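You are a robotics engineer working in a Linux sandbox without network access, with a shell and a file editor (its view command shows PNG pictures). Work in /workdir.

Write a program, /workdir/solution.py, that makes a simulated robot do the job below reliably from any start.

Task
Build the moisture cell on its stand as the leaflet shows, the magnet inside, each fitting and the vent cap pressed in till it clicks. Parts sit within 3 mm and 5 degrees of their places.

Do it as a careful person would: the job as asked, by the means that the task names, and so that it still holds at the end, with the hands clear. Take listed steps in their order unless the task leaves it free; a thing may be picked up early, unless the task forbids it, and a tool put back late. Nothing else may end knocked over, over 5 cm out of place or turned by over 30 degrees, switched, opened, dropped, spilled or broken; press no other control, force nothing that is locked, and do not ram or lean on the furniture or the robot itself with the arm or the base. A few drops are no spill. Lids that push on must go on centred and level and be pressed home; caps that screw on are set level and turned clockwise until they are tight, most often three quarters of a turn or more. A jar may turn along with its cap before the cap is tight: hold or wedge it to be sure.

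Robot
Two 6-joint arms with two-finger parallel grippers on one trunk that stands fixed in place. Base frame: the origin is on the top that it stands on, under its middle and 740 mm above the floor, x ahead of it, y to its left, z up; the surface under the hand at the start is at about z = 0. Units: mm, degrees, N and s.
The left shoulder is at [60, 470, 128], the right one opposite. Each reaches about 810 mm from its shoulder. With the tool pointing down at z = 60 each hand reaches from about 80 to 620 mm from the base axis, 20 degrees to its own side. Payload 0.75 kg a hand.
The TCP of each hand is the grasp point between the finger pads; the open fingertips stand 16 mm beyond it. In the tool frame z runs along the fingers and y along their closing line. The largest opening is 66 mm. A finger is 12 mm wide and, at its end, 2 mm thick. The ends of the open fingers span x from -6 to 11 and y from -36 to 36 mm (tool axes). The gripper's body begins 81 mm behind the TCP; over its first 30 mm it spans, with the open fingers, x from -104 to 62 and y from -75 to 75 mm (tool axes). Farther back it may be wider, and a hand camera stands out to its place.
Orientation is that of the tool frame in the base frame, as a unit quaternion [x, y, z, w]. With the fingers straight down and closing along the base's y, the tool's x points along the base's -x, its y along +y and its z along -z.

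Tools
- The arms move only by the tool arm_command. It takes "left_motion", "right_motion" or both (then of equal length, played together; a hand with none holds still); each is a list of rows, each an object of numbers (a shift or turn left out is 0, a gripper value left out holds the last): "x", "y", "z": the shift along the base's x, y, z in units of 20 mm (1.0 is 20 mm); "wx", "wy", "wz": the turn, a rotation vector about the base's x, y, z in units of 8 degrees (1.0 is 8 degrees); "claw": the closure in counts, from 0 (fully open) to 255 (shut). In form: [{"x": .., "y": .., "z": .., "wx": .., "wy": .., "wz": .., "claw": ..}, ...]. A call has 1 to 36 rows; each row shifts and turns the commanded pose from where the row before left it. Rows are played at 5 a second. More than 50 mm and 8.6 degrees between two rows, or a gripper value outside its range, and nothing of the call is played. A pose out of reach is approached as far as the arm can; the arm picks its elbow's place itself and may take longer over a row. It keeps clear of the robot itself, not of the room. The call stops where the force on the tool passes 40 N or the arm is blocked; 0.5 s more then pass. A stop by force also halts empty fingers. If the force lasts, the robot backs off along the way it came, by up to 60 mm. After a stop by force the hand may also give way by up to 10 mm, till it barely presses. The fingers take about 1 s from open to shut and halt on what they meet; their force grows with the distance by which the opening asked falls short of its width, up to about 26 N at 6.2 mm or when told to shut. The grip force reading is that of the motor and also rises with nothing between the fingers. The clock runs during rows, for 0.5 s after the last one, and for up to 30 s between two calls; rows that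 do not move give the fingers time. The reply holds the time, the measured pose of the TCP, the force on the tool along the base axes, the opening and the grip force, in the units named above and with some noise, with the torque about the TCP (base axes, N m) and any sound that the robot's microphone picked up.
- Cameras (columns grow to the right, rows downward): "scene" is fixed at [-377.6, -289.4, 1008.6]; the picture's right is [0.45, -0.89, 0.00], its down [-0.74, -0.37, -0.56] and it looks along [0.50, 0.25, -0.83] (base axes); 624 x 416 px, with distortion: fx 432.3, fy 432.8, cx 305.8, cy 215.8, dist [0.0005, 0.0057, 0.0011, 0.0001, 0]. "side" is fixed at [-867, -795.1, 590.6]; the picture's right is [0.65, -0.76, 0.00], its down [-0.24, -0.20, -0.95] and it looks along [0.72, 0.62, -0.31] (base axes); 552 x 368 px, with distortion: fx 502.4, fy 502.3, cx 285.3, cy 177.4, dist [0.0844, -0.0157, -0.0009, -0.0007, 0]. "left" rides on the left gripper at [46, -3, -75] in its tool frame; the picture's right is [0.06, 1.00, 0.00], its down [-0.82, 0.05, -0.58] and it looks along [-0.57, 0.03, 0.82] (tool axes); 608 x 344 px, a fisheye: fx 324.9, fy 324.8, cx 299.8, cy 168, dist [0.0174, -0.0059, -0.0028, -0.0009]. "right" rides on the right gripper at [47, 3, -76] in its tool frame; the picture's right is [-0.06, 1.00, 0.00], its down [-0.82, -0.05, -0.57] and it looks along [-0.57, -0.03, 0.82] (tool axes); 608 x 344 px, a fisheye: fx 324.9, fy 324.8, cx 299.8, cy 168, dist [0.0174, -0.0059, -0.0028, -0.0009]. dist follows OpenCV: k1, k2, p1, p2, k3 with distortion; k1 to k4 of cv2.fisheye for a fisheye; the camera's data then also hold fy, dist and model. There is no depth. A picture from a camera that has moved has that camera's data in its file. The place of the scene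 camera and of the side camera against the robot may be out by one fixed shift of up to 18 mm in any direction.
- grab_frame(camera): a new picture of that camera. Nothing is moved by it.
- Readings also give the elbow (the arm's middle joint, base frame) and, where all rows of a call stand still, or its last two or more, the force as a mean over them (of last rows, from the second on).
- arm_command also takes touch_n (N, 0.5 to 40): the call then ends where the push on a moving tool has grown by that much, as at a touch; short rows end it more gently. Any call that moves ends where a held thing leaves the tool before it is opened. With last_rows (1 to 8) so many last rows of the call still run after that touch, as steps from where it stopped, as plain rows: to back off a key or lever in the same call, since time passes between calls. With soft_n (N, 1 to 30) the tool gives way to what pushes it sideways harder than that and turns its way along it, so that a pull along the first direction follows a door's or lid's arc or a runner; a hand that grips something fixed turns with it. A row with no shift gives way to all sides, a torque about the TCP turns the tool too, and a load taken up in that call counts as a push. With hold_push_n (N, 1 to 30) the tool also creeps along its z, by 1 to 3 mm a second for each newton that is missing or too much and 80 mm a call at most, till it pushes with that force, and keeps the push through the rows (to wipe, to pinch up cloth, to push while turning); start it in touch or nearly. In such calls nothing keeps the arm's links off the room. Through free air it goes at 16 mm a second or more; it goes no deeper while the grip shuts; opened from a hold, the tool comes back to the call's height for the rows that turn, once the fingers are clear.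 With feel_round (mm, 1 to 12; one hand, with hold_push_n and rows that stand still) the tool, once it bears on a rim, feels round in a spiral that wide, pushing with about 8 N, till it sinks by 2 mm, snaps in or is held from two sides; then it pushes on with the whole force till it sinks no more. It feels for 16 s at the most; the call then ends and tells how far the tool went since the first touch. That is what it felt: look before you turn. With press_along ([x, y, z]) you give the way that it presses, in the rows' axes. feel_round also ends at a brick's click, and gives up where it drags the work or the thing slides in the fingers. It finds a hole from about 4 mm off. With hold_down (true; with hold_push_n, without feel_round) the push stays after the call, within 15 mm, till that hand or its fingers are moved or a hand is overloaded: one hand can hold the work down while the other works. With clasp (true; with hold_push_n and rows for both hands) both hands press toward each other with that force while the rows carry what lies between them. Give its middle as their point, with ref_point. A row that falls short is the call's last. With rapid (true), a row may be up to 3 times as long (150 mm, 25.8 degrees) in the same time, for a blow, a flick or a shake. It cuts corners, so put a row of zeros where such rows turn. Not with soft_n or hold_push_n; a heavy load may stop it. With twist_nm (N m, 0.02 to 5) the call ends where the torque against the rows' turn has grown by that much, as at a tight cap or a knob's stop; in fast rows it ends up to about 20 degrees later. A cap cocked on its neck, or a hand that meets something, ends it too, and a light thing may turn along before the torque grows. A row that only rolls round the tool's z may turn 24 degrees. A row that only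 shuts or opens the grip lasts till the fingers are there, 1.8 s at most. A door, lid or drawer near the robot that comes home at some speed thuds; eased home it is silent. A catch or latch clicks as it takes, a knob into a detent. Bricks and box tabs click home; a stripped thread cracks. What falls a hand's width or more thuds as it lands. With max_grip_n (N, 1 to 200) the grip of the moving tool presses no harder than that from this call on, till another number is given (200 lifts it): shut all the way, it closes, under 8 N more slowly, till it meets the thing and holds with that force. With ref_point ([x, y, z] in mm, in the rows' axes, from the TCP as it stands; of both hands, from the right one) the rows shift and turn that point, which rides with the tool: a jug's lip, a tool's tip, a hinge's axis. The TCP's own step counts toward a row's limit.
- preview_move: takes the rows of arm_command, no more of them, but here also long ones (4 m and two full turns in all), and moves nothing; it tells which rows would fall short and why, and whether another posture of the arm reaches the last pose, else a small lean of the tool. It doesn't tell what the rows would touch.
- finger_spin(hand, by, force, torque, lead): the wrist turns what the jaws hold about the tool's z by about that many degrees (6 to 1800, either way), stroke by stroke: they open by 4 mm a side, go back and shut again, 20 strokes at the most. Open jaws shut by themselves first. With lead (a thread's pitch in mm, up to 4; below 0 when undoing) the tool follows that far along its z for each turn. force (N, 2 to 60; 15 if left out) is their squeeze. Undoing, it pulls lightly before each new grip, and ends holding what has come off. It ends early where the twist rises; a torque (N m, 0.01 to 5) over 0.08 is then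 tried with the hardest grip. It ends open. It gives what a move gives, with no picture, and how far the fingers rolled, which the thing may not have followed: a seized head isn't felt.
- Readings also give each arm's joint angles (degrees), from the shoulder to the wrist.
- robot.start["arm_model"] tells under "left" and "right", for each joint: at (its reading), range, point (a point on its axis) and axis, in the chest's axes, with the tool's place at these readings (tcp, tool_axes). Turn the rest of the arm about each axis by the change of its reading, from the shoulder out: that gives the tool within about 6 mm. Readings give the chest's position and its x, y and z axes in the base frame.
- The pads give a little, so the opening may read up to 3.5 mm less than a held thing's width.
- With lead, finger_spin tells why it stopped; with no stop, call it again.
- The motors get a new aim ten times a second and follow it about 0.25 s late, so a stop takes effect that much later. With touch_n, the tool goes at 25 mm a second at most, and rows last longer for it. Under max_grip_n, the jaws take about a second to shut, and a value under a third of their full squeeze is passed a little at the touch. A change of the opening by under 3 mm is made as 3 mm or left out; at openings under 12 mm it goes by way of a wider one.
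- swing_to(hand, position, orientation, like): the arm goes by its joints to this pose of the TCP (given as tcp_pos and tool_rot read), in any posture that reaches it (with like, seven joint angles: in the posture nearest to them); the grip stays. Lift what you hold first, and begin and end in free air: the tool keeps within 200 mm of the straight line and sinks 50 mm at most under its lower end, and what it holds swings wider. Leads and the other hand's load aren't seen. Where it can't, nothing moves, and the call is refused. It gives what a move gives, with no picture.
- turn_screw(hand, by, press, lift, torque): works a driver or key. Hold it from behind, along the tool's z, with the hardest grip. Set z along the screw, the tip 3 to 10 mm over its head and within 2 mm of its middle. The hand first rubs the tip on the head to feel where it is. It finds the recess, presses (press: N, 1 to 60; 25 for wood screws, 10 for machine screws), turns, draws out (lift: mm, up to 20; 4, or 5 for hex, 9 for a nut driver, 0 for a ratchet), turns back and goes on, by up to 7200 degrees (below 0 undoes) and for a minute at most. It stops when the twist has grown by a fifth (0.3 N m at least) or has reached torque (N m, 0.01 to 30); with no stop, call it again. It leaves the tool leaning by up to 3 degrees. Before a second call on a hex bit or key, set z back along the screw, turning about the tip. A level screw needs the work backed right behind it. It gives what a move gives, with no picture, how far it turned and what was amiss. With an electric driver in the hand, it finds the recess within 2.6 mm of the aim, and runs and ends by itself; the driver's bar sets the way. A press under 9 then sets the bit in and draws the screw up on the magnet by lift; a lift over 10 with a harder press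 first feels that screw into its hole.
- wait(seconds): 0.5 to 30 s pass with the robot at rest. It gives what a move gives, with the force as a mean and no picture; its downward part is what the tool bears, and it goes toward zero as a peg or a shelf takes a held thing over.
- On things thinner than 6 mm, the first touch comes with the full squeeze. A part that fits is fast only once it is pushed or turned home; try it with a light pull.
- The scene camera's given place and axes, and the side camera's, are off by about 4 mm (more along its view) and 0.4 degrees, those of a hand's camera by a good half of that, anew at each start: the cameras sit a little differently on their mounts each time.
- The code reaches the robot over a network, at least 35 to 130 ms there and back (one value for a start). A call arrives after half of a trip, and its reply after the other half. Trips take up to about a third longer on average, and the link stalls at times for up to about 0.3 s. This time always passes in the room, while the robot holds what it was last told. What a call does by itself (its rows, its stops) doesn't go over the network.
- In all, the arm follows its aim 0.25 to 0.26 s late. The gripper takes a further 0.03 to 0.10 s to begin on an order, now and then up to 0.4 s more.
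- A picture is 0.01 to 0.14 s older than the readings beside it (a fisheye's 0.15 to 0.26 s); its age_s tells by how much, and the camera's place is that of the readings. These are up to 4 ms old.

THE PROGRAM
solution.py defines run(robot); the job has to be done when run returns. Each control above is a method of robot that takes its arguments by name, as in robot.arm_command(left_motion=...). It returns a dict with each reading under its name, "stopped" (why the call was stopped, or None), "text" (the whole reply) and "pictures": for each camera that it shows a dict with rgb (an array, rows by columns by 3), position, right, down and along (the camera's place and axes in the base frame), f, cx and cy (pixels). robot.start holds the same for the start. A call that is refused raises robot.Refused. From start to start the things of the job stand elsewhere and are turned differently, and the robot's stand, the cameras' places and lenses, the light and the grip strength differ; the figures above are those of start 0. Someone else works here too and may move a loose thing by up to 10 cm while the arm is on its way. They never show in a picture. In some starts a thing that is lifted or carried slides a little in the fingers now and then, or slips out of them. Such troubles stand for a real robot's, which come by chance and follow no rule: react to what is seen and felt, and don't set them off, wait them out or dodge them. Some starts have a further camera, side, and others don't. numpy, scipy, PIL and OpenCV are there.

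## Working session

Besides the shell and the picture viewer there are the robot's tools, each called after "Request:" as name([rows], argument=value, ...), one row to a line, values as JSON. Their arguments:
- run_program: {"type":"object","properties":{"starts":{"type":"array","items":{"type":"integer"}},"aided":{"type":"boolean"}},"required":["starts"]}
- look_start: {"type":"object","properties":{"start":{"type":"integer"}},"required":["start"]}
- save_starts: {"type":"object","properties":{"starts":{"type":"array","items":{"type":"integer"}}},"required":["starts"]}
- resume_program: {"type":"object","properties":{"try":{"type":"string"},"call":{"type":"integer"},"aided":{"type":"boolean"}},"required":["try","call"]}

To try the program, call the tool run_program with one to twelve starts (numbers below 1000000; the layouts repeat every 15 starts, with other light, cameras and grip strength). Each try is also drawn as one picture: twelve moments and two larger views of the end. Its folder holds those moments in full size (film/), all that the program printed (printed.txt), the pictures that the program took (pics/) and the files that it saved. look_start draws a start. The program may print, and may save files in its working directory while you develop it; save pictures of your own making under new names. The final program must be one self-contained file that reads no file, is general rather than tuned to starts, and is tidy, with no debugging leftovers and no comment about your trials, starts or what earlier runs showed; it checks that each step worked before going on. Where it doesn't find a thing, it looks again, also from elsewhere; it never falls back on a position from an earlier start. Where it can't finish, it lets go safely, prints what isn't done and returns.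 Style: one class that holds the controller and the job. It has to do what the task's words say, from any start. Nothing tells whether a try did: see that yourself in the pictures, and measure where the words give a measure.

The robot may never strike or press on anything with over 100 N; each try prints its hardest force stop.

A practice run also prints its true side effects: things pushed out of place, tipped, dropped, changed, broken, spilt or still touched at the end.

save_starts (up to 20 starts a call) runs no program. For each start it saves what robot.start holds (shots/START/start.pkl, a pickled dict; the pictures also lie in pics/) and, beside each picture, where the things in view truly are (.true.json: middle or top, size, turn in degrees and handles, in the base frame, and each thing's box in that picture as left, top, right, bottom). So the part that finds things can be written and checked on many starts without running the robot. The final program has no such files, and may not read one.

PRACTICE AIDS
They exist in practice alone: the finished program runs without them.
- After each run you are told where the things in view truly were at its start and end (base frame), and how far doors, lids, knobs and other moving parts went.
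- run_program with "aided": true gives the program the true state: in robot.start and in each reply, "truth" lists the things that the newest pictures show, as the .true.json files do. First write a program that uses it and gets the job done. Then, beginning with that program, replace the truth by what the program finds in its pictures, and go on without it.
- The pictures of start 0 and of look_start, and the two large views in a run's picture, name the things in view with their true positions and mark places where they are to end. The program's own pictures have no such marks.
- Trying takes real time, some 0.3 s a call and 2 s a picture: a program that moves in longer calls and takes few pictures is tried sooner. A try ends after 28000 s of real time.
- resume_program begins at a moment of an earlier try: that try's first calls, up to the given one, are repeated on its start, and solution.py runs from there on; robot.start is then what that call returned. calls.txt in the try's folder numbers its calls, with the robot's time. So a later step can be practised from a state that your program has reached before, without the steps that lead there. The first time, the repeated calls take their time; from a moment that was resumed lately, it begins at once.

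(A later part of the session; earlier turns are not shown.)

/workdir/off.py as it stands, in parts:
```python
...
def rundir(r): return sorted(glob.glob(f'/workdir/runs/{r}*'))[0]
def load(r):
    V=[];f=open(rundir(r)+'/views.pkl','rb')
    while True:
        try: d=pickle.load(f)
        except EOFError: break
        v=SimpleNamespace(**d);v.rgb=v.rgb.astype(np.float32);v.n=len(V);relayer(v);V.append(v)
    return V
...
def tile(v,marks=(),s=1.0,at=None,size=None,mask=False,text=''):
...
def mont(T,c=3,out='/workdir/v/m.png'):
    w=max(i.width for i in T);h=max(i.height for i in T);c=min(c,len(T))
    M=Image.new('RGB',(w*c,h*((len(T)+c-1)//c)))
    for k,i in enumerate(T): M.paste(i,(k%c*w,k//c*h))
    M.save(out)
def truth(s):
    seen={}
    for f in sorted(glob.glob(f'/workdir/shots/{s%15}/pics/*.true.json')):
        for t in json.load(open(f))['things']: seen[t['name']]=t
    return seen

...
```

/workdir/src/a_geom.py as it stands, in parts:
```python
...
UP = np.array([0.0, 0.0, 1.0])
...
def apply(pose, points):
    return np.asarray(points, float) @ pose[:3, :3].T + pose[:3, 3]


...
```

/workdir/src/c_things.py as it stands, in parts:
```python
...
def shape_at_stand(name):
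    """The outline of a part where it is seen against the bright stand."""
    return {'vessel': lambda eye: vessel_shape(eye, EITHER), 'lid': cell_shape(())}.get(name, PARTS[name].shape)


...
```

```bash
cd /workdir; cat src/f_*.py src/g_*.py
```

```text
    # ------------------------------------------------------------ finding things

    def put(self, name, pose):
        """Notes where a thing is; the socket goes with the holder, the fittings in the rack go with the rack."""
        self.things[name] = pose
        if name == 'holder':
            self.things['socket'] = pose
        if name == 'rack':
            for racked in self.in_rack:
                self.things[racked] = pose @ frame(PARTS[racked].slot)

    def ground_under(self, name, pose):
        """The name of what a thing at this pose rests on, and the height of its frame when it rests there."""
        rest, middle = rest_of(name, stance_of(pose)), middle_of(name, pose)
        for other, top in (('stand', DECK), ('rack', RACK_TOP), ('holder', HOLDER_TOP)):
            if other != name and other in self.things:
                if thing_obstacles(other, self.things[other])[0](point(*middle[:2], top - 1)[None])[0] < 0:
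                    if other == 'rack' and name in FITTINGS and stance_of(pose) == 0:
                        return other, top
                    return other, LID_SEAT if (name, other) == ('lid', 'stand') else top + rest
        return 'bench', rest

    def in_sight(self, eye, target, name):
        """Whether no other thing stands between an eye and a target on a thing."""
        line = np.linspace(target + unit(eye - target) * 15, eye, 30)
        others = [other for other in ('stand', 'rack', 'leaflet') if other in self.things and other != name]
        screens = fixed_obstacles(self.arms.values())[:2] + [
            obstacle for other in others for obstacle in thing_obstacles(other, self.things[other])]
        return min(screen(line).min() for screen in screens) > 4

    def look_down(self, target, distances=(360, 400, 440), name=None, unlike=None):
        """A view of a place from above, by the nearer arm if it can; from another side than the view unlike."""
        def poses(arm):
            for lean in (-8, 8, -22, 22):
                for swing in (0, 30, -30, 60, -60, 100, -100):
                    for distance in distances:
                        pose = self.viewpoint(arm, target, distance, bearing(target - arm.shoulder) + swing, lean, 21)
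                        eye = apply(pose, CAMERA_IN_TOOL[arm.side][:3, 3])
                        new = unlike is None or unit(eye - target) @ unit(unlike.pose[:3, 3] - target) < 0.94
                        if new and (name is None or self.in_sight(eye, target, name)):
                            yield pose

        for arm in sorted(self.arms.values(), key=lambda arm: length(arm.shoulder - target)):
            if arm.load is None and arm.sightings:
                self.park(self.other(arm))
                self.open_to(arm, 66)
                view = self.go_and_look(arm, poses(arm))
                if view is not None:
                    return view
        return None

    def candidates(self, views, name):
        """The poses at which some views show a thing, the best supported first."""
        found = []
        taken = [obstacle for other in ('stand', 'leaflet', 'rack', 'lid') if other in self.things and other != name
                 for obstacle in thing_obstacles(other, self.things[other])]
        for view in views:
            for guess in guesses_for(view, name):
                shape, middle = shape_of(name, guess, self.in_rack), middle_of(name, guess)
                if (any(alike(guess, pose, name) for _, pose in found) or not self.in_sight(view.pose[:3, 3], middle, name)
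                        or guess[2, 3] > self.ground_under(name, guess)[1] + 20):
                    continue
                seen = fit([view], shape, guess, freedom(name, guess, 8, 0.5, 10), (6, 3, 2))
                if seen.match > 0.45 and seen.sight > 0.3:
                    witnesses = [v for v in views if self.in_sight(v.pose[:3, 3], middle, name)
                                 and shown(v, project(v, middle))] or [view]
                    pose = fit(witnesses, shape, seen.pose, freedom(name, guess, 4, 0.5, 4), (4, 3)).pose
                    room = min(obstacle(middle_of(name, pose)[None])[0] for obstacle in taken)
                    found.append(((room > (5 if name in FITTINGS else 9)) * support(witnesses, shape, pose), pose))
        say('  candidates', name, [(round(float(s), 1), p[:3, 3].round().tolist(), stance_of(p)) for s, p in sorted(found, key=lambda c: -c[0])[:4]])
        return [pose for score, pose in sorted(found, key=lambda candidate: -candidate[0]) if score > 0]

    def sight_of(self, view, name, guess, reach, any_way=False):
        """The pose at which a view shows a thing near a guess, or None; with any_way, however it is turned."""
        starts = [on_level(view, name, align(view, shape_of(name, guess, self.in_rack), [guess], reach), guess)]
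        if any_way and name != 'rack':
            level = guess[2, 3] - rest_of(name, stance_of(guess))
            starts += [best_turned(view, name, middle_of(name, guess), tilt, level, reach)
                       for tilt in tilts_of(name) if level > -5]
        fits = [fit([view], shape_of(name, start, self.in_rack), start, freedom(name, start, 6, 0, 6))
                for start in starts]
        seen = max(fits, key=lambda seen: seen.match - 0.12 * (stance_of(seen.pose) == 180))
        say('  sight', name, seen.pose[:3, 3] - guess[:3, 3], stance_of(seen.pose), 'match', seen.match, 'sight', seen.sight, 'view', view.n, [round(float(f.match), 2) for f in fits])
        return seen.pose if seen.match > (0.85 if name == 'lid' else 0.5) and seen.sight > 0.2 else None

    def confirm(self, name, guess):
        """Looks at a thing's supposed place from two sides; gives the pose on which both views agree, or None."""
        views, places = [], []
        for _ in range(2):
            target = middle_of(name, guess)
            view = self.look_down(target, range(300 if name == 'rack' else 220, 400, 30), name, *views)
            guess = view and self.sight_of(view, name, guess, 30, not views)
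            if guess is None:
                return None
            views.append(view)
            places.append(middle_of(name, guess))
        eyes = [view.pose[:3, 3] for view in views]
        seen = fit(views, shape_of(name, guess, self.in_rack), shifted(guess, crossing(eyes, places) - places[1]),
                   freedom(name, guess, 4, 4, 4), (4, 3, 2))
        holder = find_holder(views) if name in ('magnet', 'vent cap') else None
        if holder is not None:
            self.put('holder', holder)
        over = seen.pose[2, 3] - self.ground_under(name, seen.pose)[1]
        say('  confirm', name, seen.pose[:3, 3], round(bearing(seen.pose[:3, 0])), stance_of(seen.pose), seen.match, 'over', over)
        if seen.match < 0.5 or not -7 < over < 15:
            return None
        sight = unit(np.mean(eyes, 0) - middle_of(name, seen.pose))
        return shifted(seen.pose, sight / sight[2] * (np.clip(over, -1, 3) / 2 - over))

    def suspects(self, name):
        """Poses at which a thing may be: where it was, then from looks round there and over the whole bench."""
        last = self.things.get(name, frame((150, 0, 0)))
        if name in FITTINGS:
            yield self.things['rack'] @ frame(PARTS[name].slot)
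        if name in self.things:
            yield levelled(last)
        yield from self.hints.pop(name, ())
        near = [last[:3, 3] * [1, 1, 0] + point(x, y, 0) for x, y in ((0, 0), (0, 80), (0, -80), (80, 0), (-80, 0))]
        far = grid_points((20, 150, 280, 410), range(-400, 481, 160), (0,))
        for place in near + sorted(far, key=lambda place: length(place - near[0])):
            view = self.look_down(place)
            found = self.candidates([view], name) if view else []
            yield from [pose for pose in found if name != 'rack' or name not in self.things
                        or pose[:3, 0] @ last[:3, 0] > 0][:2]

    def find(self, name):
        """Makes sure of a loose thing's place; tells whether it was found."""
        tried = []
        for guess in self.suspects(name):
            if sum(alike(guess, pose, name) for pose in tried) < 2:
                tried.append(guess)
                pose = self.confirm(name, guess)
                if pose is not None:
                    self.put(name, pose)
                    self.hints.pop(name, None)
                    return True
        return False

    def survey(self):
        """Calibrates both arms and notes roughly where the things on the bench are; tells whether that worked."""
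        left, right = self.arms['left'], self.arms['right']
        if not (self.find_stand(left) or self.find_stand(right)):
            return False
        for arm, places in ((left, ((100, 150), (260, 200), (230, 400), (40, 300))),
                            (right, ((60, -130), (280, -80), (280, -300), (60, -290)))):
            self.park(self.other(arm))
            if not (self.calibrate(arm) or self.calibrate(arm)):
                return False
            self.views += filter(None, [self.look_down(point(x, y, 0)) for x, y in places])
        for view in self.views:
            view.pose = nudged(corrected(view.arm, view.joints, view.reported), view.arm.mount)
        for name, pose in (('leaflet', find_leaflet(self.views)), ('holder', find_holder(self.views))):
            if pose is not None:
                self.put(name, pose)
        for name in ('rack', 'vessel', 'lid', 'magnet', 'vent cap'):
            found = self.candidates(self.views, name)
            if found:
                self.put(name, found[0])
                self.hints[name] = [pose for pose in found if not alike(pose, found[0], name)][:3]
        return all(name in self.things or self.find(name) for name in ('rack', 'vessel'))

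    # ------------------------------------------------------------ planning a move of a part

    def seat_of(self, name):
        """The pose at which a part belongs; for the magnet, the lowest at which the fingers can leave it."""
        if name in FITTINGS:
            return self.things['lid'] @ frame(PARTS[name].port)
        if name == 'vent cap':
            return self.things['drying tube'] @ frame(UP * PARTS['drying tube'].head)
        return shifted(self.things['stand'], UP * {'vessel': DECK, 'magnet': DECK + 51, 'lid': LID_SEAT}[name])

    def rating(self, arm, poses, opening, ignore, under):
        """How well an arm can take some tool poses in a row; minus infinity if it cannot."""
        path = [joints_for(arm, pose, 6) for pose in poses]
        if any(q is None for q in path) or np.ptp(path, axis=0).max() > 90:
            return -np.inf
        room = self.clearance(arm, path, opening, ignore=ignore + ['other arm'], under=under).min()
        strain = max(abs(q[3]) / 40 + abs(q[5]) / 90 + max(45 - q[2], 0) / 5 + max(30 - q[4], 0) / 5 for q in path)
        return min(room, 6) * 3 + min(room, 25) * 0.5 - strain if room > 1 else -np.inf

    def taking(self, arm, name, grip):
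        """The rating of a grip for taking a part, and the best tool pose; ways that have failed rate lower."""
        pose, options = self.things[name], []
        ground = self.ground_under(name, pose)[0]
        ignore = [name] + ['stand', 'vessel'] * ((name, ground) == ('lid', 'stand'))
        for yaw in yaws_of(name, stance_of(pose)):
            tool = pose @ upright((0, 0, 0), yaw) @ grip.tool
            failed = sum(length(twist_between(tool, failure)[3:]) < 16 for failure in self.failures)
            rating = self.rating(arm, poses_round(name, tool), grip.opening, ignore, [ground])
            options.append((rating - grip.cost - 10 * failed, tool))
        return max(options, key=lambda option: option[0])

    def placing(self, arm, name, tool, width):
        """The rating of a hold for setting a part in, and the best turn and height of the part against its seat."""
        seat, options = self.seat_of(name), []
        ignore = [name] + ['stand', 'vessel'] * (name == 'lid')
        under = ['lid', 'drying tube'][:1 + (name == 'vent cap')]
        for height in (0, 7, 14) if name == 'magnet' else (0,):
            for yaw in range(0, 360, {'lid': 360, 'magnet': 20}.get(name, 10)):
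                offset = upright(UP * height, yaw)
                rating = self.rating(arm, poses_round(name, seat @ offset @ tool), width + 8, ignore, under)
                options.append((rating - 0.8 * height, offset))
        return max(options, key=lambda option: option[0])

    def plan(self, name):
        """Chooses the arm and the grip with which to take a part; None if there is none."""
        tilt = stance_of(self.things[name])
        options = [(*self.taking(arm, name, grip), arm, grip)
                   for arm in self.arms.values() for grip in grips_of(name, tilt)]
        least = -np.inf if name in self.in_rack else REGRIP
        best, plan = -np.inf, None
        for rating, tool, arm, grip in sorted(options, key=lambda option: -option[0]):
            if rating + (15 if name == 'magnet' else 30) > best:
                rating += max(self.placing(arm, name, grip.tool, grip.width)[0], least)
                if rating > best:
                    best, plan = rating, SimpleNamespace(rating=rating, arm=arm, grip=grip, tool=tool)
        return plan

    def free_place(self, arm):
        """A pose on the bench, near where the held part was taken, with room all round; else that same pose.

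        A part that was taken lying or turned over is laid on its side.
        """
        name, home = arm.load, self.things[arm.load]
        others = [obstacle for key, group in self.obstacles(arm).items() if key != 'bench' for obstacle in group]
        options, tilt = [(-np.inf, home)], min(stance_of(home), 90)
        for place in grid_points(range(60, 340, 30), range(-390, 400, 30), (0,)):
            way = length(place[:2] - home[:2, 3])
            if way < 220 and tilt in tilts_of(name) and name not in self.in_rack:
                for yaw in range(0, 360, 45):
                    pose = resting(name, place, yaw, tilt)
                    room = min(obstacle(apply(pose, hull_of(name))).min() for obstacle in others)
                    if room > 15:
                        poses = poses_round(name, pose @ inverse(arm.grasp))
                        rating = self.rating(arm, poses, arm.grip.width + 8, [name], ['bench'])
                        options.append((rating + min(room, 70) - way / 8, pose))
        return max(options, key=lambda option: option[0])[1]

    def slides(self, thing, distance):
        """The poses to which a thing can slide over the bench without running into another."""
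        home, hull = self.things[thing], hull_of(thing)
        others = [obstacle for key, group in self.obstacles(self.arms['left']).items()
                  if key not in (thing, 'socket', 'bench', 'other arm') for obstacle in group]
        for angle in range(0, 360, 30):
            way = [shifted(home, about_z(angle)[:, 0] * distance * share) for share in (0, 0.3, 0.6, 1)]
            rooms = np.array([[obstacle(apply(pose, hull)).min() for obstacle in others] for pose in way])
            if np.all(rooms > np.minimum(rooms[0] - 0.5, 8)):
                yield way[-1]

    def plan_slide(self, thing, name):
        """The arm, grip and goal with which to slide a thing so that a part can be taken; None if there are none."""
        def ratings():
            return np.array([self.rating(arm, poses_round(thing, self.things[thing] @ grip.tool)[:5], grip.opening,
                                         [thing], ['bench']) - grip.cost for arm, grip in ways])

        ways = [(arm, grip) for arm in self.arms.values() for grip in drags_of(thing)]
        home, before, options = self.things[thing], ratings(), [(-np.inf, None)]
        for goal in list(self.slides(thing, 50 if thing == 'lid' else 24)):
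            self.put(thing, goal)
            both = np.minimum(before, ratings())
            plan = both.max() > -np.inf and self.plan(name)
            if plan:
                options.append((plan.rating + both.max(), (*ways[both.argmax()], goal)))
        self.put(thing, home)
        return max(options, key=lambda option: option[0])[1]

    # ------------------------------------------------------------ taking a part

    def look_again(self, view, name):
        """Where a close view shows a part that should stand at its known place; None if it is not there."""
        thing = 'rack' if name == 'drying tube' and name in self.in_rack else name
        pose = self.sight_of(view, thing, self.things[thing], 14)
        if pose is None:
            return None
        self.put(thing, pose)
        return self.things[name]

    def holds(self, arm, grip):
        """Whether the fingers are as far apart as the thing is wide."""
        return abs(arm.opening + 1.3 - grip.width) < 2.5

    def reach_down(self, arm, tool):
        """Brings the open fingers down round a part; tells whether nothing was in their way."""
        over = shifted(tool, UP * HOVER)
        return (self.move(arm, over, 10) and self.settle(arm, over)
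                and self.lower(arm, PADS, apply(tool, PADS), 2.5) < 2.5)

    def withdraw(self, arm, tool):
        """Takes the open fingers up and away from a place at which they have been."""
        self.move(arm, shifted(tool, UP * HOVER), 6, learn=False)
        self.move(arm, backed(tool, 55), 10, learn=False)

    def make_room(self, name):
        """Slides the lid, or the holder that a small part lies against, a little; tells whether it did."""
        thing = {'lid': 'lid', 'magnet': 'holder', 'vent cap': 'holder'}.get(name)
        if thing not in self.things or thing in self.slid:
            return False
        beside = -1 < thing_obstacles(thing, self.things[thing])[0](self.things[name][None, :3, 3])[0] < 35
        way = (thing == name or beside) and self.plan_slide(thing, name)
        if not way:
            return False
        arm, grip, goal = way
        tool = self.things[thing] @ grip.tool
        say('make room', thing, arm.side, joints_for(arm, tool), self.things[thing][:3, 3], '->', goal[:3, 3])
        self.park(self.other(arm))
        self.open_to(arm, grip.opening)
        if not self.travel(arm, backed(tool, 55)):
            return False
        if self.reach_down(arm, tool):
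            self.open_to(arm, 0)
            if self.holds(arm, grip):
                self.move(arm, goal @ inverse(self.things[thing]) @ self.where(arm), 4, learn=False)
                self.put(thing, goal)
                self.slid.append(thing)
                self.failures = []
            self.open_to(arm, grip.opening)
        self.withdraw(arm, self.things[thing] @ grip.tool)
        return thing in self.slid

    def take(self, name):
        """Picks a part up; gives the arm that holds it, or None."""
        if not self.find('rack' if name in self.in_rack else name):
            return None
        plan = self.plan(name)
        if (plan is None or len(self.failures) > 1) and self.make_room(name):
            return self.take(name)
        if plan is None:
            say('no plan', name)
            return None
        arm, grip = plan.arm, plan.grip
        say('plan', name, arm.side, plan.rating, joints_for(arm, plan.tool), 'lean', 180 - tilt_of(plan.tool), grip.width)
        in_part = inverse(self.things[name]) @ plan.tool
        self.park(self.other(arm))
        self.open_to(arm, grip.opening)
        if not self.travel(arm, backed(plan.tool, 55)):
            self.failures.append(plan.tool)
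            return None
        pose = self.look_again(self.look(arm), name)
        if pose is None:
            return None
        tool = pose @ in_part
        if self.reach_down(arm, tool):
            before = self.where(arm)
            self.open_to(arm, 0)
            say('  grip miss', twist_between(tool, before), 'moved', twist_between(before, self.where(arm)), 'op', arm.opening)
            if self.holds(arm, grip):
                self.things[name] = tool @ inverse(grip.tool)
                arm.load, arm.grip, arm.grasp = name, grip, inverse(before) @ self.things[name]
                arm.grasp[1, 3] = inverse(grip.tool)[1, 3]
                self.move(arm, shifted(before, UP * rise_of(name)), 6)
                return arm
            self.open_to(arm, grip.opening)
        say('  TAKE FAILED')
        self.failures.append(tool)
        self.withdraw(arm, tool)
        return None
```

```bash
cd /workdir; cat src/h_*.py; cat exp/dev.py exp/full.py; cat lg.sh; cat ed.py; cat off.py; cat m_cal4.py | head -40; cat build.py
```

```text
    # ------------------------------------------------------------ putting a part in its seat

    def filled(self):
        return [name for name in FITTINGS if name in self.done]

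    def look_at_cell(self, view):
        """Refines the lid's place on the vessel, and with it the fittings', from a close view."""
        seen = fit([view], cell_shape(self.filled()), self.things['lid'], (2, 2, 0.7, 0.2, 0.2, 1.5), (6, 4, 2, 2))
        say('  cell', view.n, twist_between(self.things['lid'], seen.pose), seen.match, seen.sight)
        if seen.match > 0.5 and seen.sight > 0.2:
            self.things['lid'] = seen.pose
            for name in self.filled():
                self.things[name] = self.seat_of(name)

    def look_at_load(self, arm, view):
        """Measures how the held part sits in the fingers."""
        pose = self.where(arm) @ arm.grasp
        shape = cell_shape(()) if arm.load == 'lid' else PARTS[arm.load].shape
        seen = fit([view], shape, pose, (2, 2, 2, 1, 1, 1), (10, 6, 3, 2))
        say('  load', view.n, twist_between(pose, seen.pose), seen.match, seen.sight)
        if arm.load in ('vessel', 'lid') and seen.match > 0.5:
            arm.grasp = inverse(self.where(arm)) @ seen.pose

    def enter(self, arm, seat, entry, aside):
        """One try to lower the held part through a narrow place; seat gives the seated pose as it is known now."""
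        tip, start, through, end = entry
        self.move(arm, shifted(seat() @ inverse(arm.grasp), UP * (start + 7)), 5)
        if arm.opening < EMPTY:
            return False
        view = self.look(arm)
        self.look_at_load(arm, view)
        if 'lid' in self.done:
            self.look_at_cell(view)
        spot = apply(arm.grasp, tip)
        goal = apply(seat(), tip + UP * end) + about_z(bearing(self.where(arm)[:3, 1])) @ point(*aside, 0)
        self.steer(arm, spot, goal, 0.6)
        left = self.lower(arm, spot, goal, 1.5 if start <= PLUG and arm.load != 'magnet' else 2.5)
        if left + end >= through:
            say('  BLOCKED', left)
        return left + end < through and arm.opening > EMPTY

    def set_down(self, arm, seat, entries):
        """Carries the held part to a seat, lowers it in and lets go of it; tells whether that worked."""
        above = shifted(seat() @ inverse(arm.grasp), UP * (rise_of(arm.load) + 6))
        if arm.opening < EMPTY or not self.travel(arm, above):
            return False
        for entry in entries:
            if not any(arm.opening > EMPTY and self.enter(arm, seat, entry, aside) for aside in ASIDES):
                self.move(arm, above, 6, learn=False)
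                return False
        self.let_go(arm, seat())
        return True

    def let_go(self, arm, pose):
        """Opens the fingers a little and draws them back from the part, which stays at the pose."""
        self.open_to(arm, arm.grip.width + 8)
        self.things[arm.load], arm.load = pose, None
        any(self.move(arm, backed(self.where(arm), distance), 8, learn=False) for distance in (55, 40, 25))

    def place(self, arm):
        """Sets the held part into its seat, or else down at a safe place; tells whether it is in its seat."""
        name, home = arm.load, self.things[arm.load]
        rating, offset = self.placing(arm, name, inverse(arm.grasp), arm.grip.width)
        say('  placing', rating, offset[2, 3])
        if rating > REGRIP and self.set_down(arm, lambda: self.seat_of(name) @ offset, entries_of(name)):
            self.in_rack = [racked for racked in self.in_rack if racked != name]
            return True
        if arm.opening > EMPTY:
            self.failures.append(home @ inverse(arm.grasp))
            entries = entries_of(name) if self.ground_under(name, home)[0] in ('rack', 'stand') else PLAIN
            aside = self.free_place(arm)
            say('  PUT BACK', arm.opening, aside[:3, 3])
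            if (aside is not home and self.set_down(arm, lambda: aside, PLAIN)
                    or self.set_down(arm, lambda: home, PLAIN if stance_of(home) else entries)):
                return False
        self.in_rack = [racked for racked in self.in_rack if racked != name]
        held = self.where(arm) @ arm.grasp
        below = shifted(levelled(held), UP * (self.ground_under(name, held)[1] - held[2, 3]))
        say('  LOST', held[:3, 3], arm.opening)
        if arm.opening > EMPTY:
            self.lower(arm, arm.grasp[:3, 3], below[:3, 3], 3)
        self.let_go(arm, below)
        return False

    def press(self, name):
        """Presses on a part's top with the fingertips till it clicks."""
        top = apply(self.things[name], UP * PARTS[name].body[0][2])
        options = []
        for arm in self.arms.values():
            for lean in (0, 12, 24, 36, 48):
                spot = point(PAD_X + 5 * (lean > 0), 0, 15.3)
                for heading in range(0, 360, 15):
                    tool = nudged(tool_at(top, heading, lean), np.r_[-spot, 0, 0, 0])
                    rating = self.rating(arm, [shifted(tool, UP * 18), tool], 0, [name], ['drying tube'])
                    options.append((rating - lean / 6 - length(self.where(arm)[:3, 3] - top) / 40, arm, tool, spot))
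        rating, arm, tool, spot = max(options, key=lambda option: option[0])
        if rating == -np.inf:
            return
        say('press', arm.side, joints_for(arm, tool), 180 - tilt_of(tool))
        clicks = self.clicks
        self.park(self.other(arm))
        self.open_to(arm, 14 if name == 'drying tube' else 0)
        if self.travel(arm, shifted(tool, UP * 18)):
            self.look_at_cell(self.look(arm))
            self.move(arm, shifted(tool, UP * 6), 4)
            self.steer(arm, spot, top, 1.0)
            self.lower(arm, spot, top - UP * 4, 2)
            self.push(arm, spot, (12, 19, 26, 32, 38) if self.clicks == clicks else (5,))
            self.move(arm, shifted(tool, UP * 18), 6, learn=False)

    # ------------------------------------------------------------ checking

    def sits(self, arm, name):
        """Whether the vessel or the lid is seen to sit in its place; notes where it is seen."""
        seat, shape, views = self.seat_of(name), shape_at_stand(name), []
        middle = middle_of(name, seat)
        for far in (False, True, True):
            view = self.look_down(middle, range(200, 400, 30), 'stand', *views[-1:]) if far else self.look(arm)
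            if view is not None:
                views.append(view)
                spread = (4, 4, 2, 1, 1, 2 * (name == 'lid'))
                seen = fit([view], shape, align(view, shape, [seat], 12), spread, contrast=6, prior=seat)
                off = middle_of(name, seen.pose) - middle
                say('  sits', name, off, tilt_of(seen.pose), seen.match)
                if seen.match > 0.4 and seen.sight > 0.3:
                    if length(off) < 3 and tilt_of(seen.pose) < 4:
                        return True
                    self.things[name] = shifted(seat, off * [1, 1, 0])
        return False

    def magnet_inside(self):
        """Whether the magnet is seen on the vessel's floor, or at least nowhere on the bench."""
        floor, views = shifted(self.things['stand'], UP * (DECK + 8)), []
        for _ in range(3):
            view = self.look_down(floor[:3, 3], range(210, 400, 30), 'stand', *views[-1:])
            if view is not None:
                views.append(view)
                guess = align(view, magnet_shape, [floor @ upright((0, 0, 0), yaw) for yaw in range(0, 180, 10)], 22)
                seen = fit([view], magnet_shape, guess, (3, 3, 0, 0, 0, 8), (4, 3, 2), 6)
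                say('  magnet inside', view.n, twist_between(floor, seen.pose), seen.match, seen.sight)
                if seen.match > 0.55:
                    return True
        return not self.find('magnet')

    # ------------------------------------------------------------ the job

    def fit_part(self, name):
        """Does one step of the leaflet; tells whether it worked."""
        self.tag = name
        self.failures = []
        for _ in range(6):
            clicks = self.clicks
            arm = self.take(name)
            if arm is None or not self.place(arm):
                continue
            if name == 'magnet':
                if self.magnet_inside():
                    del self.things[name]
                    return True
            elif name in ('vessel', 'lid'):
                if self.sits(arm, name):
                    return True
            else:
                for _ in range(3):
                    if self.clicks == clicks:
                        self.press(name)
                return self.clicks > clicks
        return False

    def build(self):
        """Does the leaflet's steps in their order, takes the hands away and prints what is not done."""
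        self.tag = 'cal'
        if self.survey():
            checkpoint(self, 'survey')
            for name in PARTS:
                if not self.fit_part(name):
                    break
                self.done.append(name)
                checkpoint(self, name)
        for arm in self.arms.values():
            self.park(arm)
        print('not done:', [name for name in PARTS if name not in self.done])
import pickle,time
np.set_printoptions(precision=1,suppress=True,linewidth=200,floatmode='fixed',sign=' ')
DEVF=open('dev.txt','w');VIEWS=[];T0=time.time()
def say(*a): print(*[round(float(x),2) if isinstance(x,(float,np.floating)) else x for x in a],file=DEVF,flush=True)
_look=CellBuilder.look
def look(self,arm,*a,**k):
    v=_look(self,arm,*a,**k)
    d={k:x for k,x in vars(v).items() if k not in('layers','rgb','arm')};d['rgb']=v.rgb.astype(np.uint8);d['side']=arm.side;d['tool']=self.where(arm);d['opening']=arm.opening
    d['tag']=getattr(self,'tag','');d['things']=dict(self.things);d['load']=arm.load;d['grasp']=arm.grasp
    v.n=len(VIEWS);VIEWS.append(v.n);pickle.dump(d,open('views.pkl','ab'));return v
CellBuilder.look=look
def dev_cal(self,arm,views):
    r=self.dev_res[:6*sum(len(a.sightings) for a in self.arms.values())].reshape(-1,6)*np.repeat((.4,.2),3)
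    say('cal',arm.side,len(views),len(arm.sightings),'q',arm.offsets,'sh',arm.shift,'mt',arm.mount,'rms',(10*np.sqrt((r**2).mean(0))),'stand',self.things['stand'][:2,3],bearing(self.things['stand'][:3,0]),'fing',*self.dev_fing,'real',time.time()-T0)
CellBuilder.dev_cal=dev_cal
_put=CellBuilder.put
def save_state(b):
    pickle.dump(dict(arms=b.arms,things=b.things),open('state.pkl','wb'))

class Counted:
    def __init__(s,r,n=0): s.r=r;s.n=n;s.start=r.start;s.Refused=r.Refused;s.truth={};s.b=None;s.seen={};s.held=set()
    def watch(s,k,rep):
        b=s.b
        for t in rep.get('truth') or []:
            n={v:k for k,v in TN.items()}.get(t['name'],t['name']);c=np.array(t['centre']);arm=next((a for a in b.arms.values() if a.load==n),None) if b else None
            if arm is not None and k=='grab_frame':
                P=b.where(arm)@arm.grasp;mid={'vessel':UP*43,'lid':point(17.5,0,13.5),'magnet':UP*0,'vent cap':UP*3.5}.get(n)
                if mid is None: mid=UP*(PARTS[n].head-PARTS[n].below)/2
                say('      T',s.n,n,'true-believed',c-apply(P,mid),'tilt',t['tilt'],'bel',tilt_of(P))
            elif arm is None and n in s.seen and length(c-s.seen[n])>3 and n not in s.held: say('      T MOVED',s.n,k,n,s.seen[n],'->',c,'tilt',t['tilt'],'yaw',t['yaw'])
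            (s.held.add if arm is not None else s.held.discard)(n);s.seen[n]=c
    def __getattr__(s,k):
        def call(**kw):
            s.n+=1;rep=getattr(s.r,k)(**kw)
            if k=='grab_frame':
                for t in rep.get('truth') or []: s.truth[t['name']]=t
            ex={a:b for a,b in rep.items() if a not in('text','pictures','truth','chest position','chest axes','taken','stops so far') and not a.startswith(('left','right','time_s')) and b is not None}
            s.watch(k,rep)
            if ex: say('   call',s.n,{a:b for a,b in kw.items() if 'motion' not in a},ex)
            open('texts.txt','a').write(f'--- {s.n} {k}\n'+rep.get('text','')+'\n')
            return rep
        return call
def checkpoint(b,name):
    b.note(b.robot.wait(seconds=.5))
    pickle.dump(dict(n=b.robot.n,d={k:v for k,v in vars(b).items() if k not in('robot','views')}),open(f'ck_{name}.pkl','wb'));say('== checkpoint',name,b.robot.n,'t',b.reply['time_s'],'real',time.time()-T0)
def restore(robot,run,name):
    import glob
    c=pickle.load(open(glob.glob(f'/workdir/runs/{run}*/ck_{name}.pkl')[0],'rb'));b=CellBuilder.__new__(CellBuilder);vars(b).update(c['d']);b.robot=Counted(robot,c['n']);b.robot.b=b;b.views=[];return b
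TN={'vessel':'titration vessel','lid':'cell lid','magnet':'stirring magnet','rack':'fitting holder'}
def tell(b,*names,cam='scene'):
    b.robot.truth={}
    for c in (cam,'left','right'):
        if all(TN.get(n,n) in b.robot.truth for n in names): break
        b.robot.grab_frame(camera=c)
    for n in names:
        t=b.robot.truth.get(TN.get(n,n));say('   truth',n,t and (t['centre'],'yaw',t['yaw'],'tilt',t['tilt']))
def feel(b,a,tag=''):
    r=b.reply;say('  ',tag,'tcp',b.where(a)[:3,3],'F',np.array(r[a.side+'_ft_force']),'M',10*np.array(r[a.side+'_wrist_torque']),'op',a.opening,'grip',r[a.side+'_grasp_force'])
def pose_str(T): return f"{T[:3,3]} yaw {bearing(T[:3,0]):.1f} tilt {np.degrees(T[:2,2])}"

_play=CellBuilder.play
def play(self,arm,*a,**k):
    r=_play(self,arm,*a,**k);p=self.reply
    pickle.dump(dict(n=self.robot.n,side=arm.side,tag=getattr(self,'tag',''),aim=backward(arm,arm.aim),q=arm.joints,read=arm.read,F=p.get(arm.side+'_mean force',p[arm.side+'_ft_force']),M=p[arm.side+'_wrist_torque'],ok=r),open('plays.pkl','ab'));return r
CellBuilder.play=play
def inhand(b,a,spread=(2,2,2,3,3,3),reaches=(14,8,4,2)):
    v=b.look(a);P=b.where(a)@a.grasp;f=fit([v],PARTS[a.load].shape,P,spread,reaches)
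    say('  inhand',v.n,pose_str(P),'->',pose_str(f.pose),f.match,f.sight);a.grasp=inverse(b.where(a))@f.pose;return v
def hover(b,a,name,yaws=range(0,360,10)):
    g=SimpleNamespace(**vars(a.grip));g.tool=inverse(a.grasp)
    r,tool=b.best_tool(a,name,b.seat_of(name),g,yaws,True);seat=tool@a.grasp
    say('hover',name,r,joints_for(a,tool),b.travel(a,shifted(tool,UP*b.rise_of(name))))
    return seat
def run(robot):
    b=CellBuilder(Counted(robot));b.robot.b=b;b.build()
#!/bin/bash
cat /workdir/runs/$1*/dev.txt | awk '/ low /{l=$0; c++; next} {if(l!=""){print l, "n=" c; l="";c=0}; print}'
def sub(path,a,b,cnt=1):
    path='/workdir/'+path;s=open(path).read();assert a in s,(path,a);open(path,'w').write(s.replace(a,b,cnt))
def between(path,a,b,new):
    "replaces from marker a up to (not including) marker b"
    path='/workdir/'+path;s=open(path).read();i=s.index(a);j=s.index(b,i+1) if b else len(s);open(path,'w').write(s[:i]+new+s[j:])
from core import *
from scipy.optimize import least_squares
import pickle,glob,json
from PIL import Image,ImageDraw
np.set_printoptions(precision=1,suppress=True,linewidth=200,floatmode='fixed',sign=' ')
def rundir(r): return sorted(glob.glob(f'/workdir/runs/{r}*'))[0]
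def load(r):
    V=[];f=open(rundir(r)+'/views.pkl','rb')
    while True:
        try: d=pickle.load(f)
        except EOFError: break
        v=SimpleNamespace(**d);v.rgb=v.rgb.astype(np.float32);v.n=len(V);relayer(v);V.append(v)
    return V
def relayer(v):
    v.layers=make_view(dict(right=(1,0,0),down=(0,1,0),along=(0,0,1),position=(0,0,0),f=1,cx=0,cy=0,rgb=v.rgb)).layers
def state(r): return pickle.load(open(rundir(r)+'/state.pkl','rb'))
def tile(v,marks=(),s=1.0,at=None,size=None,mask=False,text=''):
    im=v.rgb.copy()
    if mask: im[v.free==0]*=(1,.6,.6)
    im=cv2.resize(im.clip(0,255).astype(np.uint8),None,fx=s,fy=s,interpolation=cv2.INTER_CUBIC)
    for shape,pose in marks:
        for q in (drawn(v,shape,pose)[1] if callable(shape) else project(v,apply(pose,shape))): cv2.circle(im,tuple(np.rint((q+.5)*s-.5).astype(int).tolist()),1 if s>=2 else 0,(255,0,255),-1)
    if at is not None: im=cv2.getRectSubPix(im,(int(size*s),)*2,tuple(map(float,project(v,at)*s)))
    if v.fisheye: im=im[::-1,::-1]
    im=Image.fromarray(np.ascontiguousarray(im));ImageDraw.Draw(im).text((2,2),f'{v.n} {v.tag} {text}',fill=(255,128,0));return im
def mont(T,c=3,out='/workdir/v/m.png'):
    w=max(i.width for i in T);h=max(i.height for i in T);c=min(c,len(T))
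    M=Image.new('RGB',(w*c,h*((len(T)+c-1)//c)))
    for k,i in enumerate(T): M.paste(i,(k%c*w,k//c*h))
    M.save(out)
def truth(s):
    seen={}
    for f in sorted(glob.glob(f'/workdir/shots/{s%15}/pics/*.true.json')):
        for t in json.load(open(f))['things']: seen[t['name']]=t
    return seen

def shapefit(groups,make,p0,sp,reaches=(6,4,3,2,2),contrast=10):
    """groups: list of (views,pose,spread); make(p)->shape. Fits p and the poses."""
    p0=np.array(p0,float);n=len(p0);x=np.r_[p0,np.zeros(6*len(groups))]
    S=np.r_[sp,np.ravel([np.maximum(g[2],1e-3) for g in groups])];x0=x.copy()
    for reach in reaches:
        obs=[]
        for k,(vs,P,_) in enumerate(groups):
            pose=nudged(P,x[n+6*k:n+6*k+6])
            for v in vs:
                rows,pix,nor=drawn(v,make(x[:n]),pose);t=trace(v,make(x[:n]),pose,reach,contrast)
                idx=[np.argmin(np.linalg.norm(rows[:,:3]-q,axis=1)) for q in t.points]
                obs.append((k,v,np.array(idx,int),t))
        def res(x,per=False):
            o=[]
            for k,v,idx,t in obs:
                pose=nudged(groups[k][1],x[n+6*k:n+6*k+6]);rows=make(x[:n])(apply(inverse(pose),v.pose[:3,3]))
                o.append(((project(v,apply(pose,rows[idx,:3]))-t.pixels)*t.normals).sum(1)/.5)
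            return o if per else np.concatenate(o+[(x-x0)/S])
        x=least_squares(res,x,loss='cauchy',f_scale=reach/2,max_nfev=8).x
    r=res(x,True)
    print('match',[f'{v.n}:{(abs(a)<1.6).sum()}/{t.visible}' for a,(k,v,i,t) in zip(r,obs)])
    return x[:n],[nudged(g[1],x[n+6*k:n+6*k+6]) for k,g in enumerate(groups)]
if __name__=='__main__':
    import sys,argparse
    p=argparse.ArgumentParser();p.add_argument('run');p.add_argument('idx',nargs='*',type=int);p.add_argument('-c',type=int,default=3);p.add_argument('-s',type=float,default=.85);p.add_argument('-t');p.add_argument('-m',action='store_true')
    a=p.parse_args();V=load(a.run)
    V=[V[i] for i in a.idx] if a.idx else [v for v in V if not a.t or any(t in v.tag for t in a.t.split(','))]
    mont([tile(v,s=a.s,mask=a.m) for v in V],a.c)
from off import *
import sys,time
def ck(r,name='survey'):
    c=pickle.load(open(rundir(r)+f'/ck_{name}.pkl','rb'));b=CellBuilder.__new__(CellBuilder);vars(b).update(c['d']);return b
def show(b):
    r=b.dev_res[:6*sum(len(a.sightings) for a in b.arms.values())].reshape(-1,6)*np.repeat((.4,.2),3)
    for a in b.arms.values(): print('   ',a.side,a.offsets,a.shift,a.mount)
    print('   stand',b.things['stand'][:2,3],round(bearing(b.things['stand'][:3,0]),2),'rms',10*np.sqrt((r**2).mean(0)));return r
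if __name__=='__main__':
  for s in (2,3,5,7,8,9):
    b=ck(f'021_start{s}');print(s)
    t=time.time()
    for k in range(1): b.fit_errors()
    r=show(b);print(time.time()-t)
    if s==9: print(r)
import sys,glob
parts=sorted(glob.glob('/workdir/src/[a-y]_*.py'))
src=''.join(open(p).read() for p in parts)
open('/workdir/core.py','w').write(src)
if len(sys.argv)>1:
    src+=''.join('\n'+open('/workdir/exp/'+a+'.py').read() for a in sys.argv[1:])
open('/workdir/solution.py','w').write(src)
compile(src,'solution.py','exec')
```

```bash
cd /workdir; cat m_fall.py; ls runs | tail -30; ls exp; cat exp/drop.py; ./lg.sh 027 | tail -40
```

```text
from m_cal4 import *
import core
core.say=lambda *a:print(*a)
V=load('027');tr=pickle.load(open(rundir('027')+'/truth.pkl','rb'));b=ck('027','dropped');b.in_rack=[]
for name in list(PARTS)[3:]:
    print('=====',name,tr[name]['centre'],tr[name]['yaw']);c=None
    for v in V[18:22]:
        t=time.time();f=b.candidates([v],name)
        if f: c=f[0]
    for v in V[22:]:
        if v.tag==name and c is not None:
            p=b.sight_of(v,name,c,30,True);print('     ',p[:3,3],p[:3,2])
022_start2
023_start0
023_start10
023_start11
023_start12
023_start13
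023_start14
023_start4
023_start6
024_start16
024_start17
024_start18
024_start20
024_start21
024_start23
024_start24
024_start26
024_start28
025_start6
026_start31
026_start32
026_start33
026_start35
026_start36
026_start39
026_start40
026_start41
026_start42
026_start43
027_start31
dev.py
drop.py
e1.py
e10.py
e11.py
e12.py
e2.py
e3.py
e4.py
e5.py
e6.py
e7.py
e8.py
e9.py
full.py
prev.py
def run(robot):
    b=restore(robot,'026_start31','lid');b.slid=[];info=[]
    spots={'septum stopper':(290,-90,45),'dosing tip':(330,-190,75),'drain tip':(330,-340,85),'platinum electrode':(290,10,80),'drying tube':(250,-420,25),'vent cap':(140,-120,50)}
    for name,p in spots.items():
        b.tag=name;b.failures=[]
        arm=b.take(name)
        if arm is None: continue
        opts=[upright(p,y)@frame(rotation=about_y(25 if name!='vent cap' else 50))@inverse(arm.grasp) for y in range(0,360,20)]
        T=max(opts,key=lambda T:b.rating(arm,[T],30,[name],[]))
        say('drop',name,b.travel(arm,T));b.open_to(arm,50);arm.load=None;b.things[name]=upright((*p[:2],8))
        if name in b.in_rack: b.in_rack.remove(name)
        b.move(arm,shifted(b.where(arm),UP*60));b.note(b.robot.wait(seconds=3))
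    pickle.dump(b.things,open('things.pkl','wb'))
    checkpoint(b,'dropped')
    b.tag='far'
    for p in ((280,-60),(300,-200),(300,-370),(150,-130)): b.look_down(point(*p,0))
    tr=dict(b.robot.truth)
    for name in spots:
        t=tr.get(name);say(name,t)
        if t:
            b.tag=name;c=np.array(t['centre'],float);v=b.look_down(c,range(220,400,30),name);b.look_down(c,range(220,400,30),name,v)
    pickle.dump(b.robot.truth,open('truth.pkl','wb'))
  sight drain tip [-0.9 -0.0  0.0] match 1.0 sight 1.0 view 8
       low [ 5.5 -2.0  3.9] [ 0.0  0.7  1.0] n=5
  grip miss [-0.2  0.5 -0.3 -0.1 -0.3  0.2] moved [-0.1 -0.1  1.2  0.2 -0.3 -0.1] op 14.3
drop drain tip True
  sight rack [ 0.2  0.3  0.0] match 0.96 sight 0.85 view 9
  sight rack [ 0.2 -0.0  0.0] match 0.8 sight 0.74 view 10
  confirm rack [ 156.0 -233.2    1.2] -98 0.9 over 1.16
plan platinum electrode right 60.94 [ 71.5 -11.6 120.5  -1.1  53.6   0.9] lean 15.0 16.0
  sight platinum electrode [-0.7 -0.1 -0.0] match 1.0 sight 1.0 view 11
       low [  1.4   5.7 -12.5] [ 0.2  1.2  2.9] n=6
  grip miss [-0.3  0.0  1.4 -0.3  0.0 -0.2] moved [ 0.6  0.0  1.8  0.2 -0.0 -0.0] op 14.3
drop platinum electrode True
  sight rack [ 0.0  0.6  0.0] match 1.0 sight 0.69 view 12
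  sight rack [-0.1 -1.2  0.0] match 0.85 sight 0.56 view 13
  confirm rack [ 156.1 -233.6    1.0] -98 0.92 over 1.01
plan drying tube right 60.87 [ 64.4 -35.5 132.9   0.8  65.3  -6.7] lean 15.0 22.0
  sight rack [ 0.3  0.4  0.0] match 1.0 sight 0.31 view 14
       low [ -8.9  -1.6 -12.5] [-1.0  2.0  2.9] n=6
  grip miss [ 0.7  0.6  1.1 -0.6  0.0  0.4] moved [ 0.1 -0.1  0.1  0.1  0.1 -0.0] op 20.8
drop drying tube True
  sight vent cap [ 0.7  0.6  0.0] match 1.0 sight 1.0 view 15
  sight vent cap [ 0.1 -0.5  0.0] match 1.0 sight 1.0 view 16
  holder [(array([ 251.4, -248.0]), 86, np.float64(0.01), np.float64(0.99)), (array([ 250.7, -250.9]), -93, np.float64(0.08), np.float64(0.98))]
  holder [(array([ 250.0, -204.5]), 98, np.float64(0.05), np.float64(0.96)), (array([ 250.0, -204.5]), -82, np.float64(0.05), np.float64(0.96))]
  confirm vent cap [ 238.9 -260.8    7.5] 88 1.0 over -0.53
plan vent cap right 53.18 [  40.8    3.3  129.2   14.8   53.2 -125.6] lean 15.0 24
  sight vent cap [ 0.3  0.2  0.0] match 1.0 sight 1.0 view 17
       low [ 4.4 -2.1  2.4] [-0.2  0.4  1.7] n=6
  grip miss [ 0.4  0.0 -0.4  0.2 -0.1  0.5] moved [-1.4 -0.4  0.8  0.2 -0.5 -0.0] op 22.6
      T MOVED 322 arm_command rack [ 163.0 -231.0   46.0] -> [ 164.0 -227.0   55.0] tilt 5 yaw -98.0
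   call 322 {} {'stopped': 'stopped in row 12 (right hand): the force on the tool passed its limit at 41 N (the readings are from after the stop); the commanded pose is now the measured one', 'stopped in row 12 (right hand)': 'the force on the tool passed its limit at 41 N (the readings are from after the stop); the commanded pose is now the measured one'}
drop vent cap False
      T MOVED 323 arm_command rack [ 164.0 -227.0   55.0] -> [ 163.0 -228.0   46.0] tilt 0 yaw -98.0
== checkpoint dropped 326 t 690.0 real 472.37
septum stopper {'name': 'septum stopper', 'centre': [307.0, -114.0, 8.0], 'size': [16.0, 16.0, 32.0], 'yaw': 24.0, 'tilt': 90, 'foot_top_z': [-3.0, 19.0]}
dosing tip {'name': 'dosing tip', 'centre': [343.0, -159.0, 8.0], 'size': [16.0, 16.0, 96.0], 'yaw': 107.0, 'tilt': 90, 'foot_top_z': [-2.0, 18.0]}
drain tip {'name': 'drain tip', 'centre': [344.0, -327.0, 8.0], 'size': [16.0, 16.0, 108.0], 'yaw': 103.0, 'tilt': 90, 'foot_top_z': [-4.0, 19.0]}
platinum electrode {'name': 'platinum electrode', 'centre': [318.0, -11.0, 8.0], 'size': [16.0, 16.0, 118.0], 'yaw': 14.0, 'tilt': 90, 'foot_top_z': [-2.0, 18.0]}
drying tube {'name': 'drying tube', 'centre': [312.0, -419.0, 11.0], 'size': [22.0, 22.0, 96.0], 'yaw': -89.0, 'tilt': 90, 'foot_top_z': [0.0, 22.0]}
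vent cap {'name': 'vent cap', 'centre': [26.0, -151.0, 12.0], 'size': [24.0, 24.0, 23.0], 'yaw': -65.0, 'tilt': 180, 'foot_top_z': [0.0, 23.0]}
```

```bash
cd /workdir; python3 build.py; cat > /tmp/t1.py <<'E'
from m_cal4 import *
V=load('027');tr=pickle.load(open(rundir('027')+'/truth.pkl','rb'))
T=[]
for v in V:
    if v.tag=='drying tube' and v.n>21: T.append(tile(v,s=3,at=np.array(tr['drying tube']['centre'],float),size=170))
for n in (12,13,14):
    v=V[n];T.append(tile(v,s=3,at=apply(v.things['drying tube'],UP*50),size=170))
V=load('026_start31')
for v in V:
    if v.load=='drying tube': T.append(tile(v,s=1.5,at=apply(v.tool@v.grasp,UP*50),size=340))
mont(T,3)
E
PYTHONPATH=.:$PYTHONPATH python3 /tmp/t1.py
```

```text
(no output)
```

View /workdir/v/m.png

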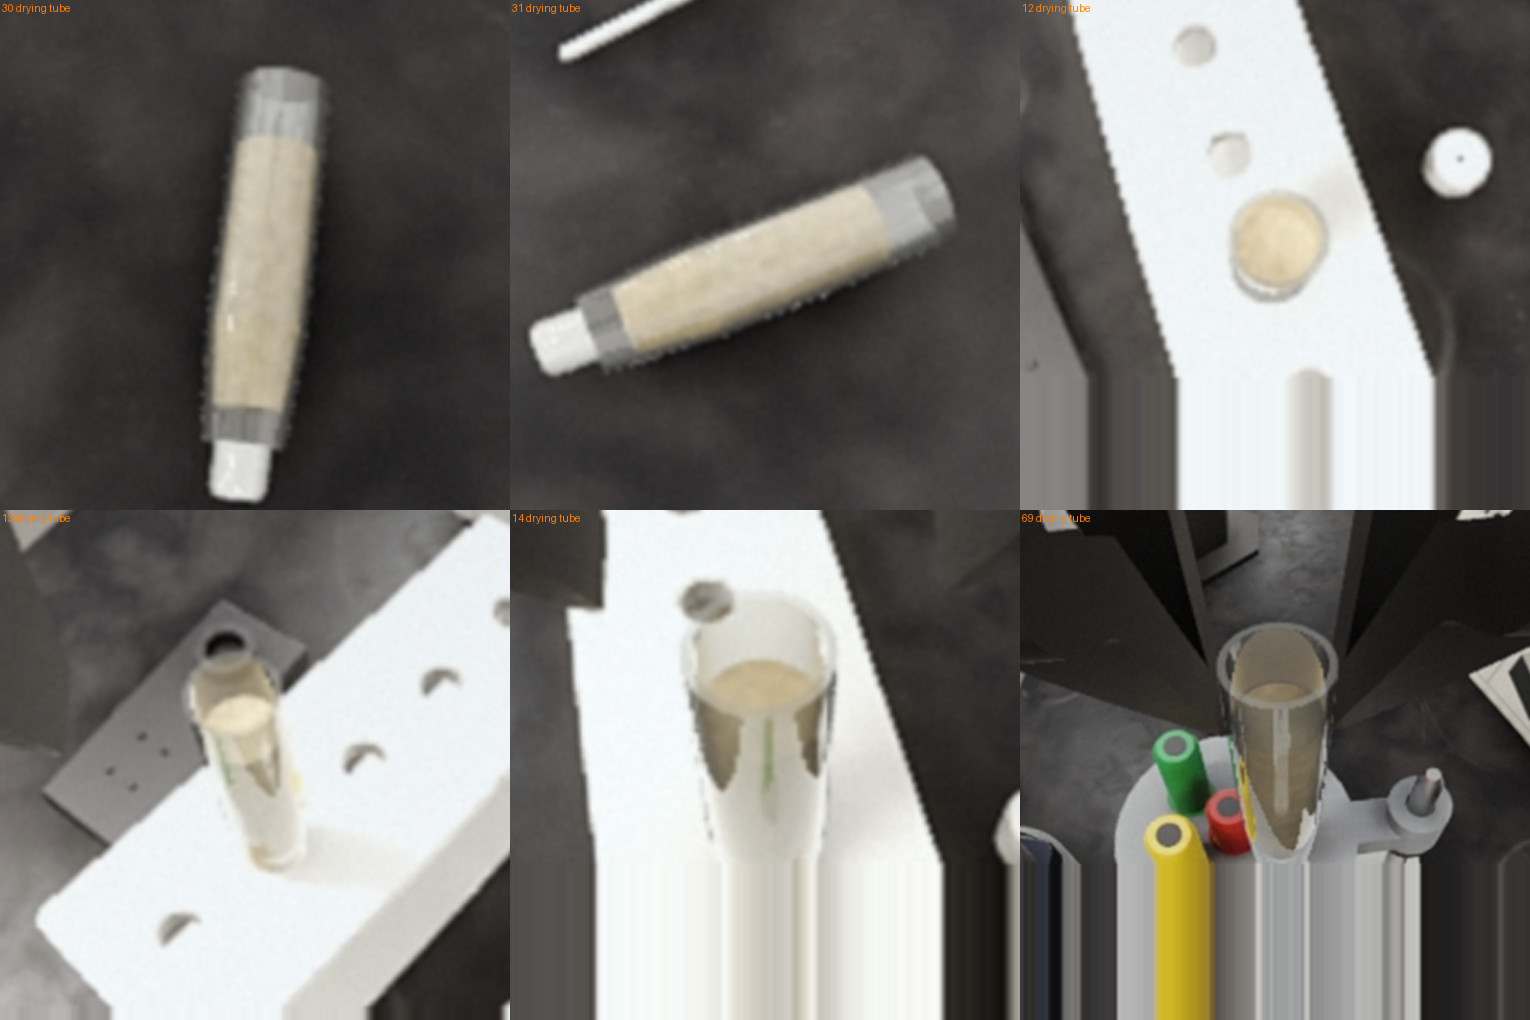

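```bash
cd /workdir; cat > /tmp/t2.py <<'E'
from m_cal4 import *
T=[]
for r in ('026_start39','026_start41','026_start35'):
    V=load(r);seen=set()
    for v in V:
        if v.load and v.load not in seen:
            seen.add(v.load);P=v.tool@v.grasp
            T.append(tile(v,[(shape_at_stand(v.load),P)],s=.8))
mont(T[:9]+T[9:18:2],3)
E
PYTHONPATH=.:$PYTHONPATH python3 /tmp/t2.py; ./lg.sh 026_start39 | grep -A22 'plan vessel' | head -40
```

```text
plan vessel left 60.83 [-71.3 -10.4 128.4   3.3  62.4  -0.2] lean 0.0 5.7
  sight vessel [-0.5  0.5 -0.0] match 1.0 sight 0.65 view 32
       low [-6.6  5.1 -3.4] [ 1.5  0.0  2.4] n=6
  grip miss [ 0.7 -0.4  0.3 -0.0 -0.2 -0.1] moved [-0.4 -0.2  0.3 -0.0 -0.2 -0.0] op 5.1
  placing 30.41 0.0
      T 85 vessel true-believed [ -4.3   1.6 -10.2] tilt 9 bel 0.05
  load 33 [-0.9  1.0 -0.7 -0.4 -0.4 -0.0] 0.26 0.46
       low [-16.1 -18.8 196.4] [-2.1  1.1 15.5] n=5
  BLOCKED 19.64
      T 92 vessel true-believed [ 0.9  1.7 -6.8] tilt 3 bel 0.45
  load 34 [-2.1 -1.3 -9.2 -0.9  1.0  0.0] 0.63 0.48
       low [-2.6  2.1 -7.8] [-0.7  0.4  1.4] n=5
  sight vessel [-1.6  0.3 -0.0] match 0.43 sight 1.0 view 37
  candidates vessel []
  candidates vessel []
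  candidates vessel []
  candidates vessel []
  candidates vessel []
  candidates vessel []
  candidates vessel []
  candidates vessel []
  candidates vessel []
  candidates vessel []
```

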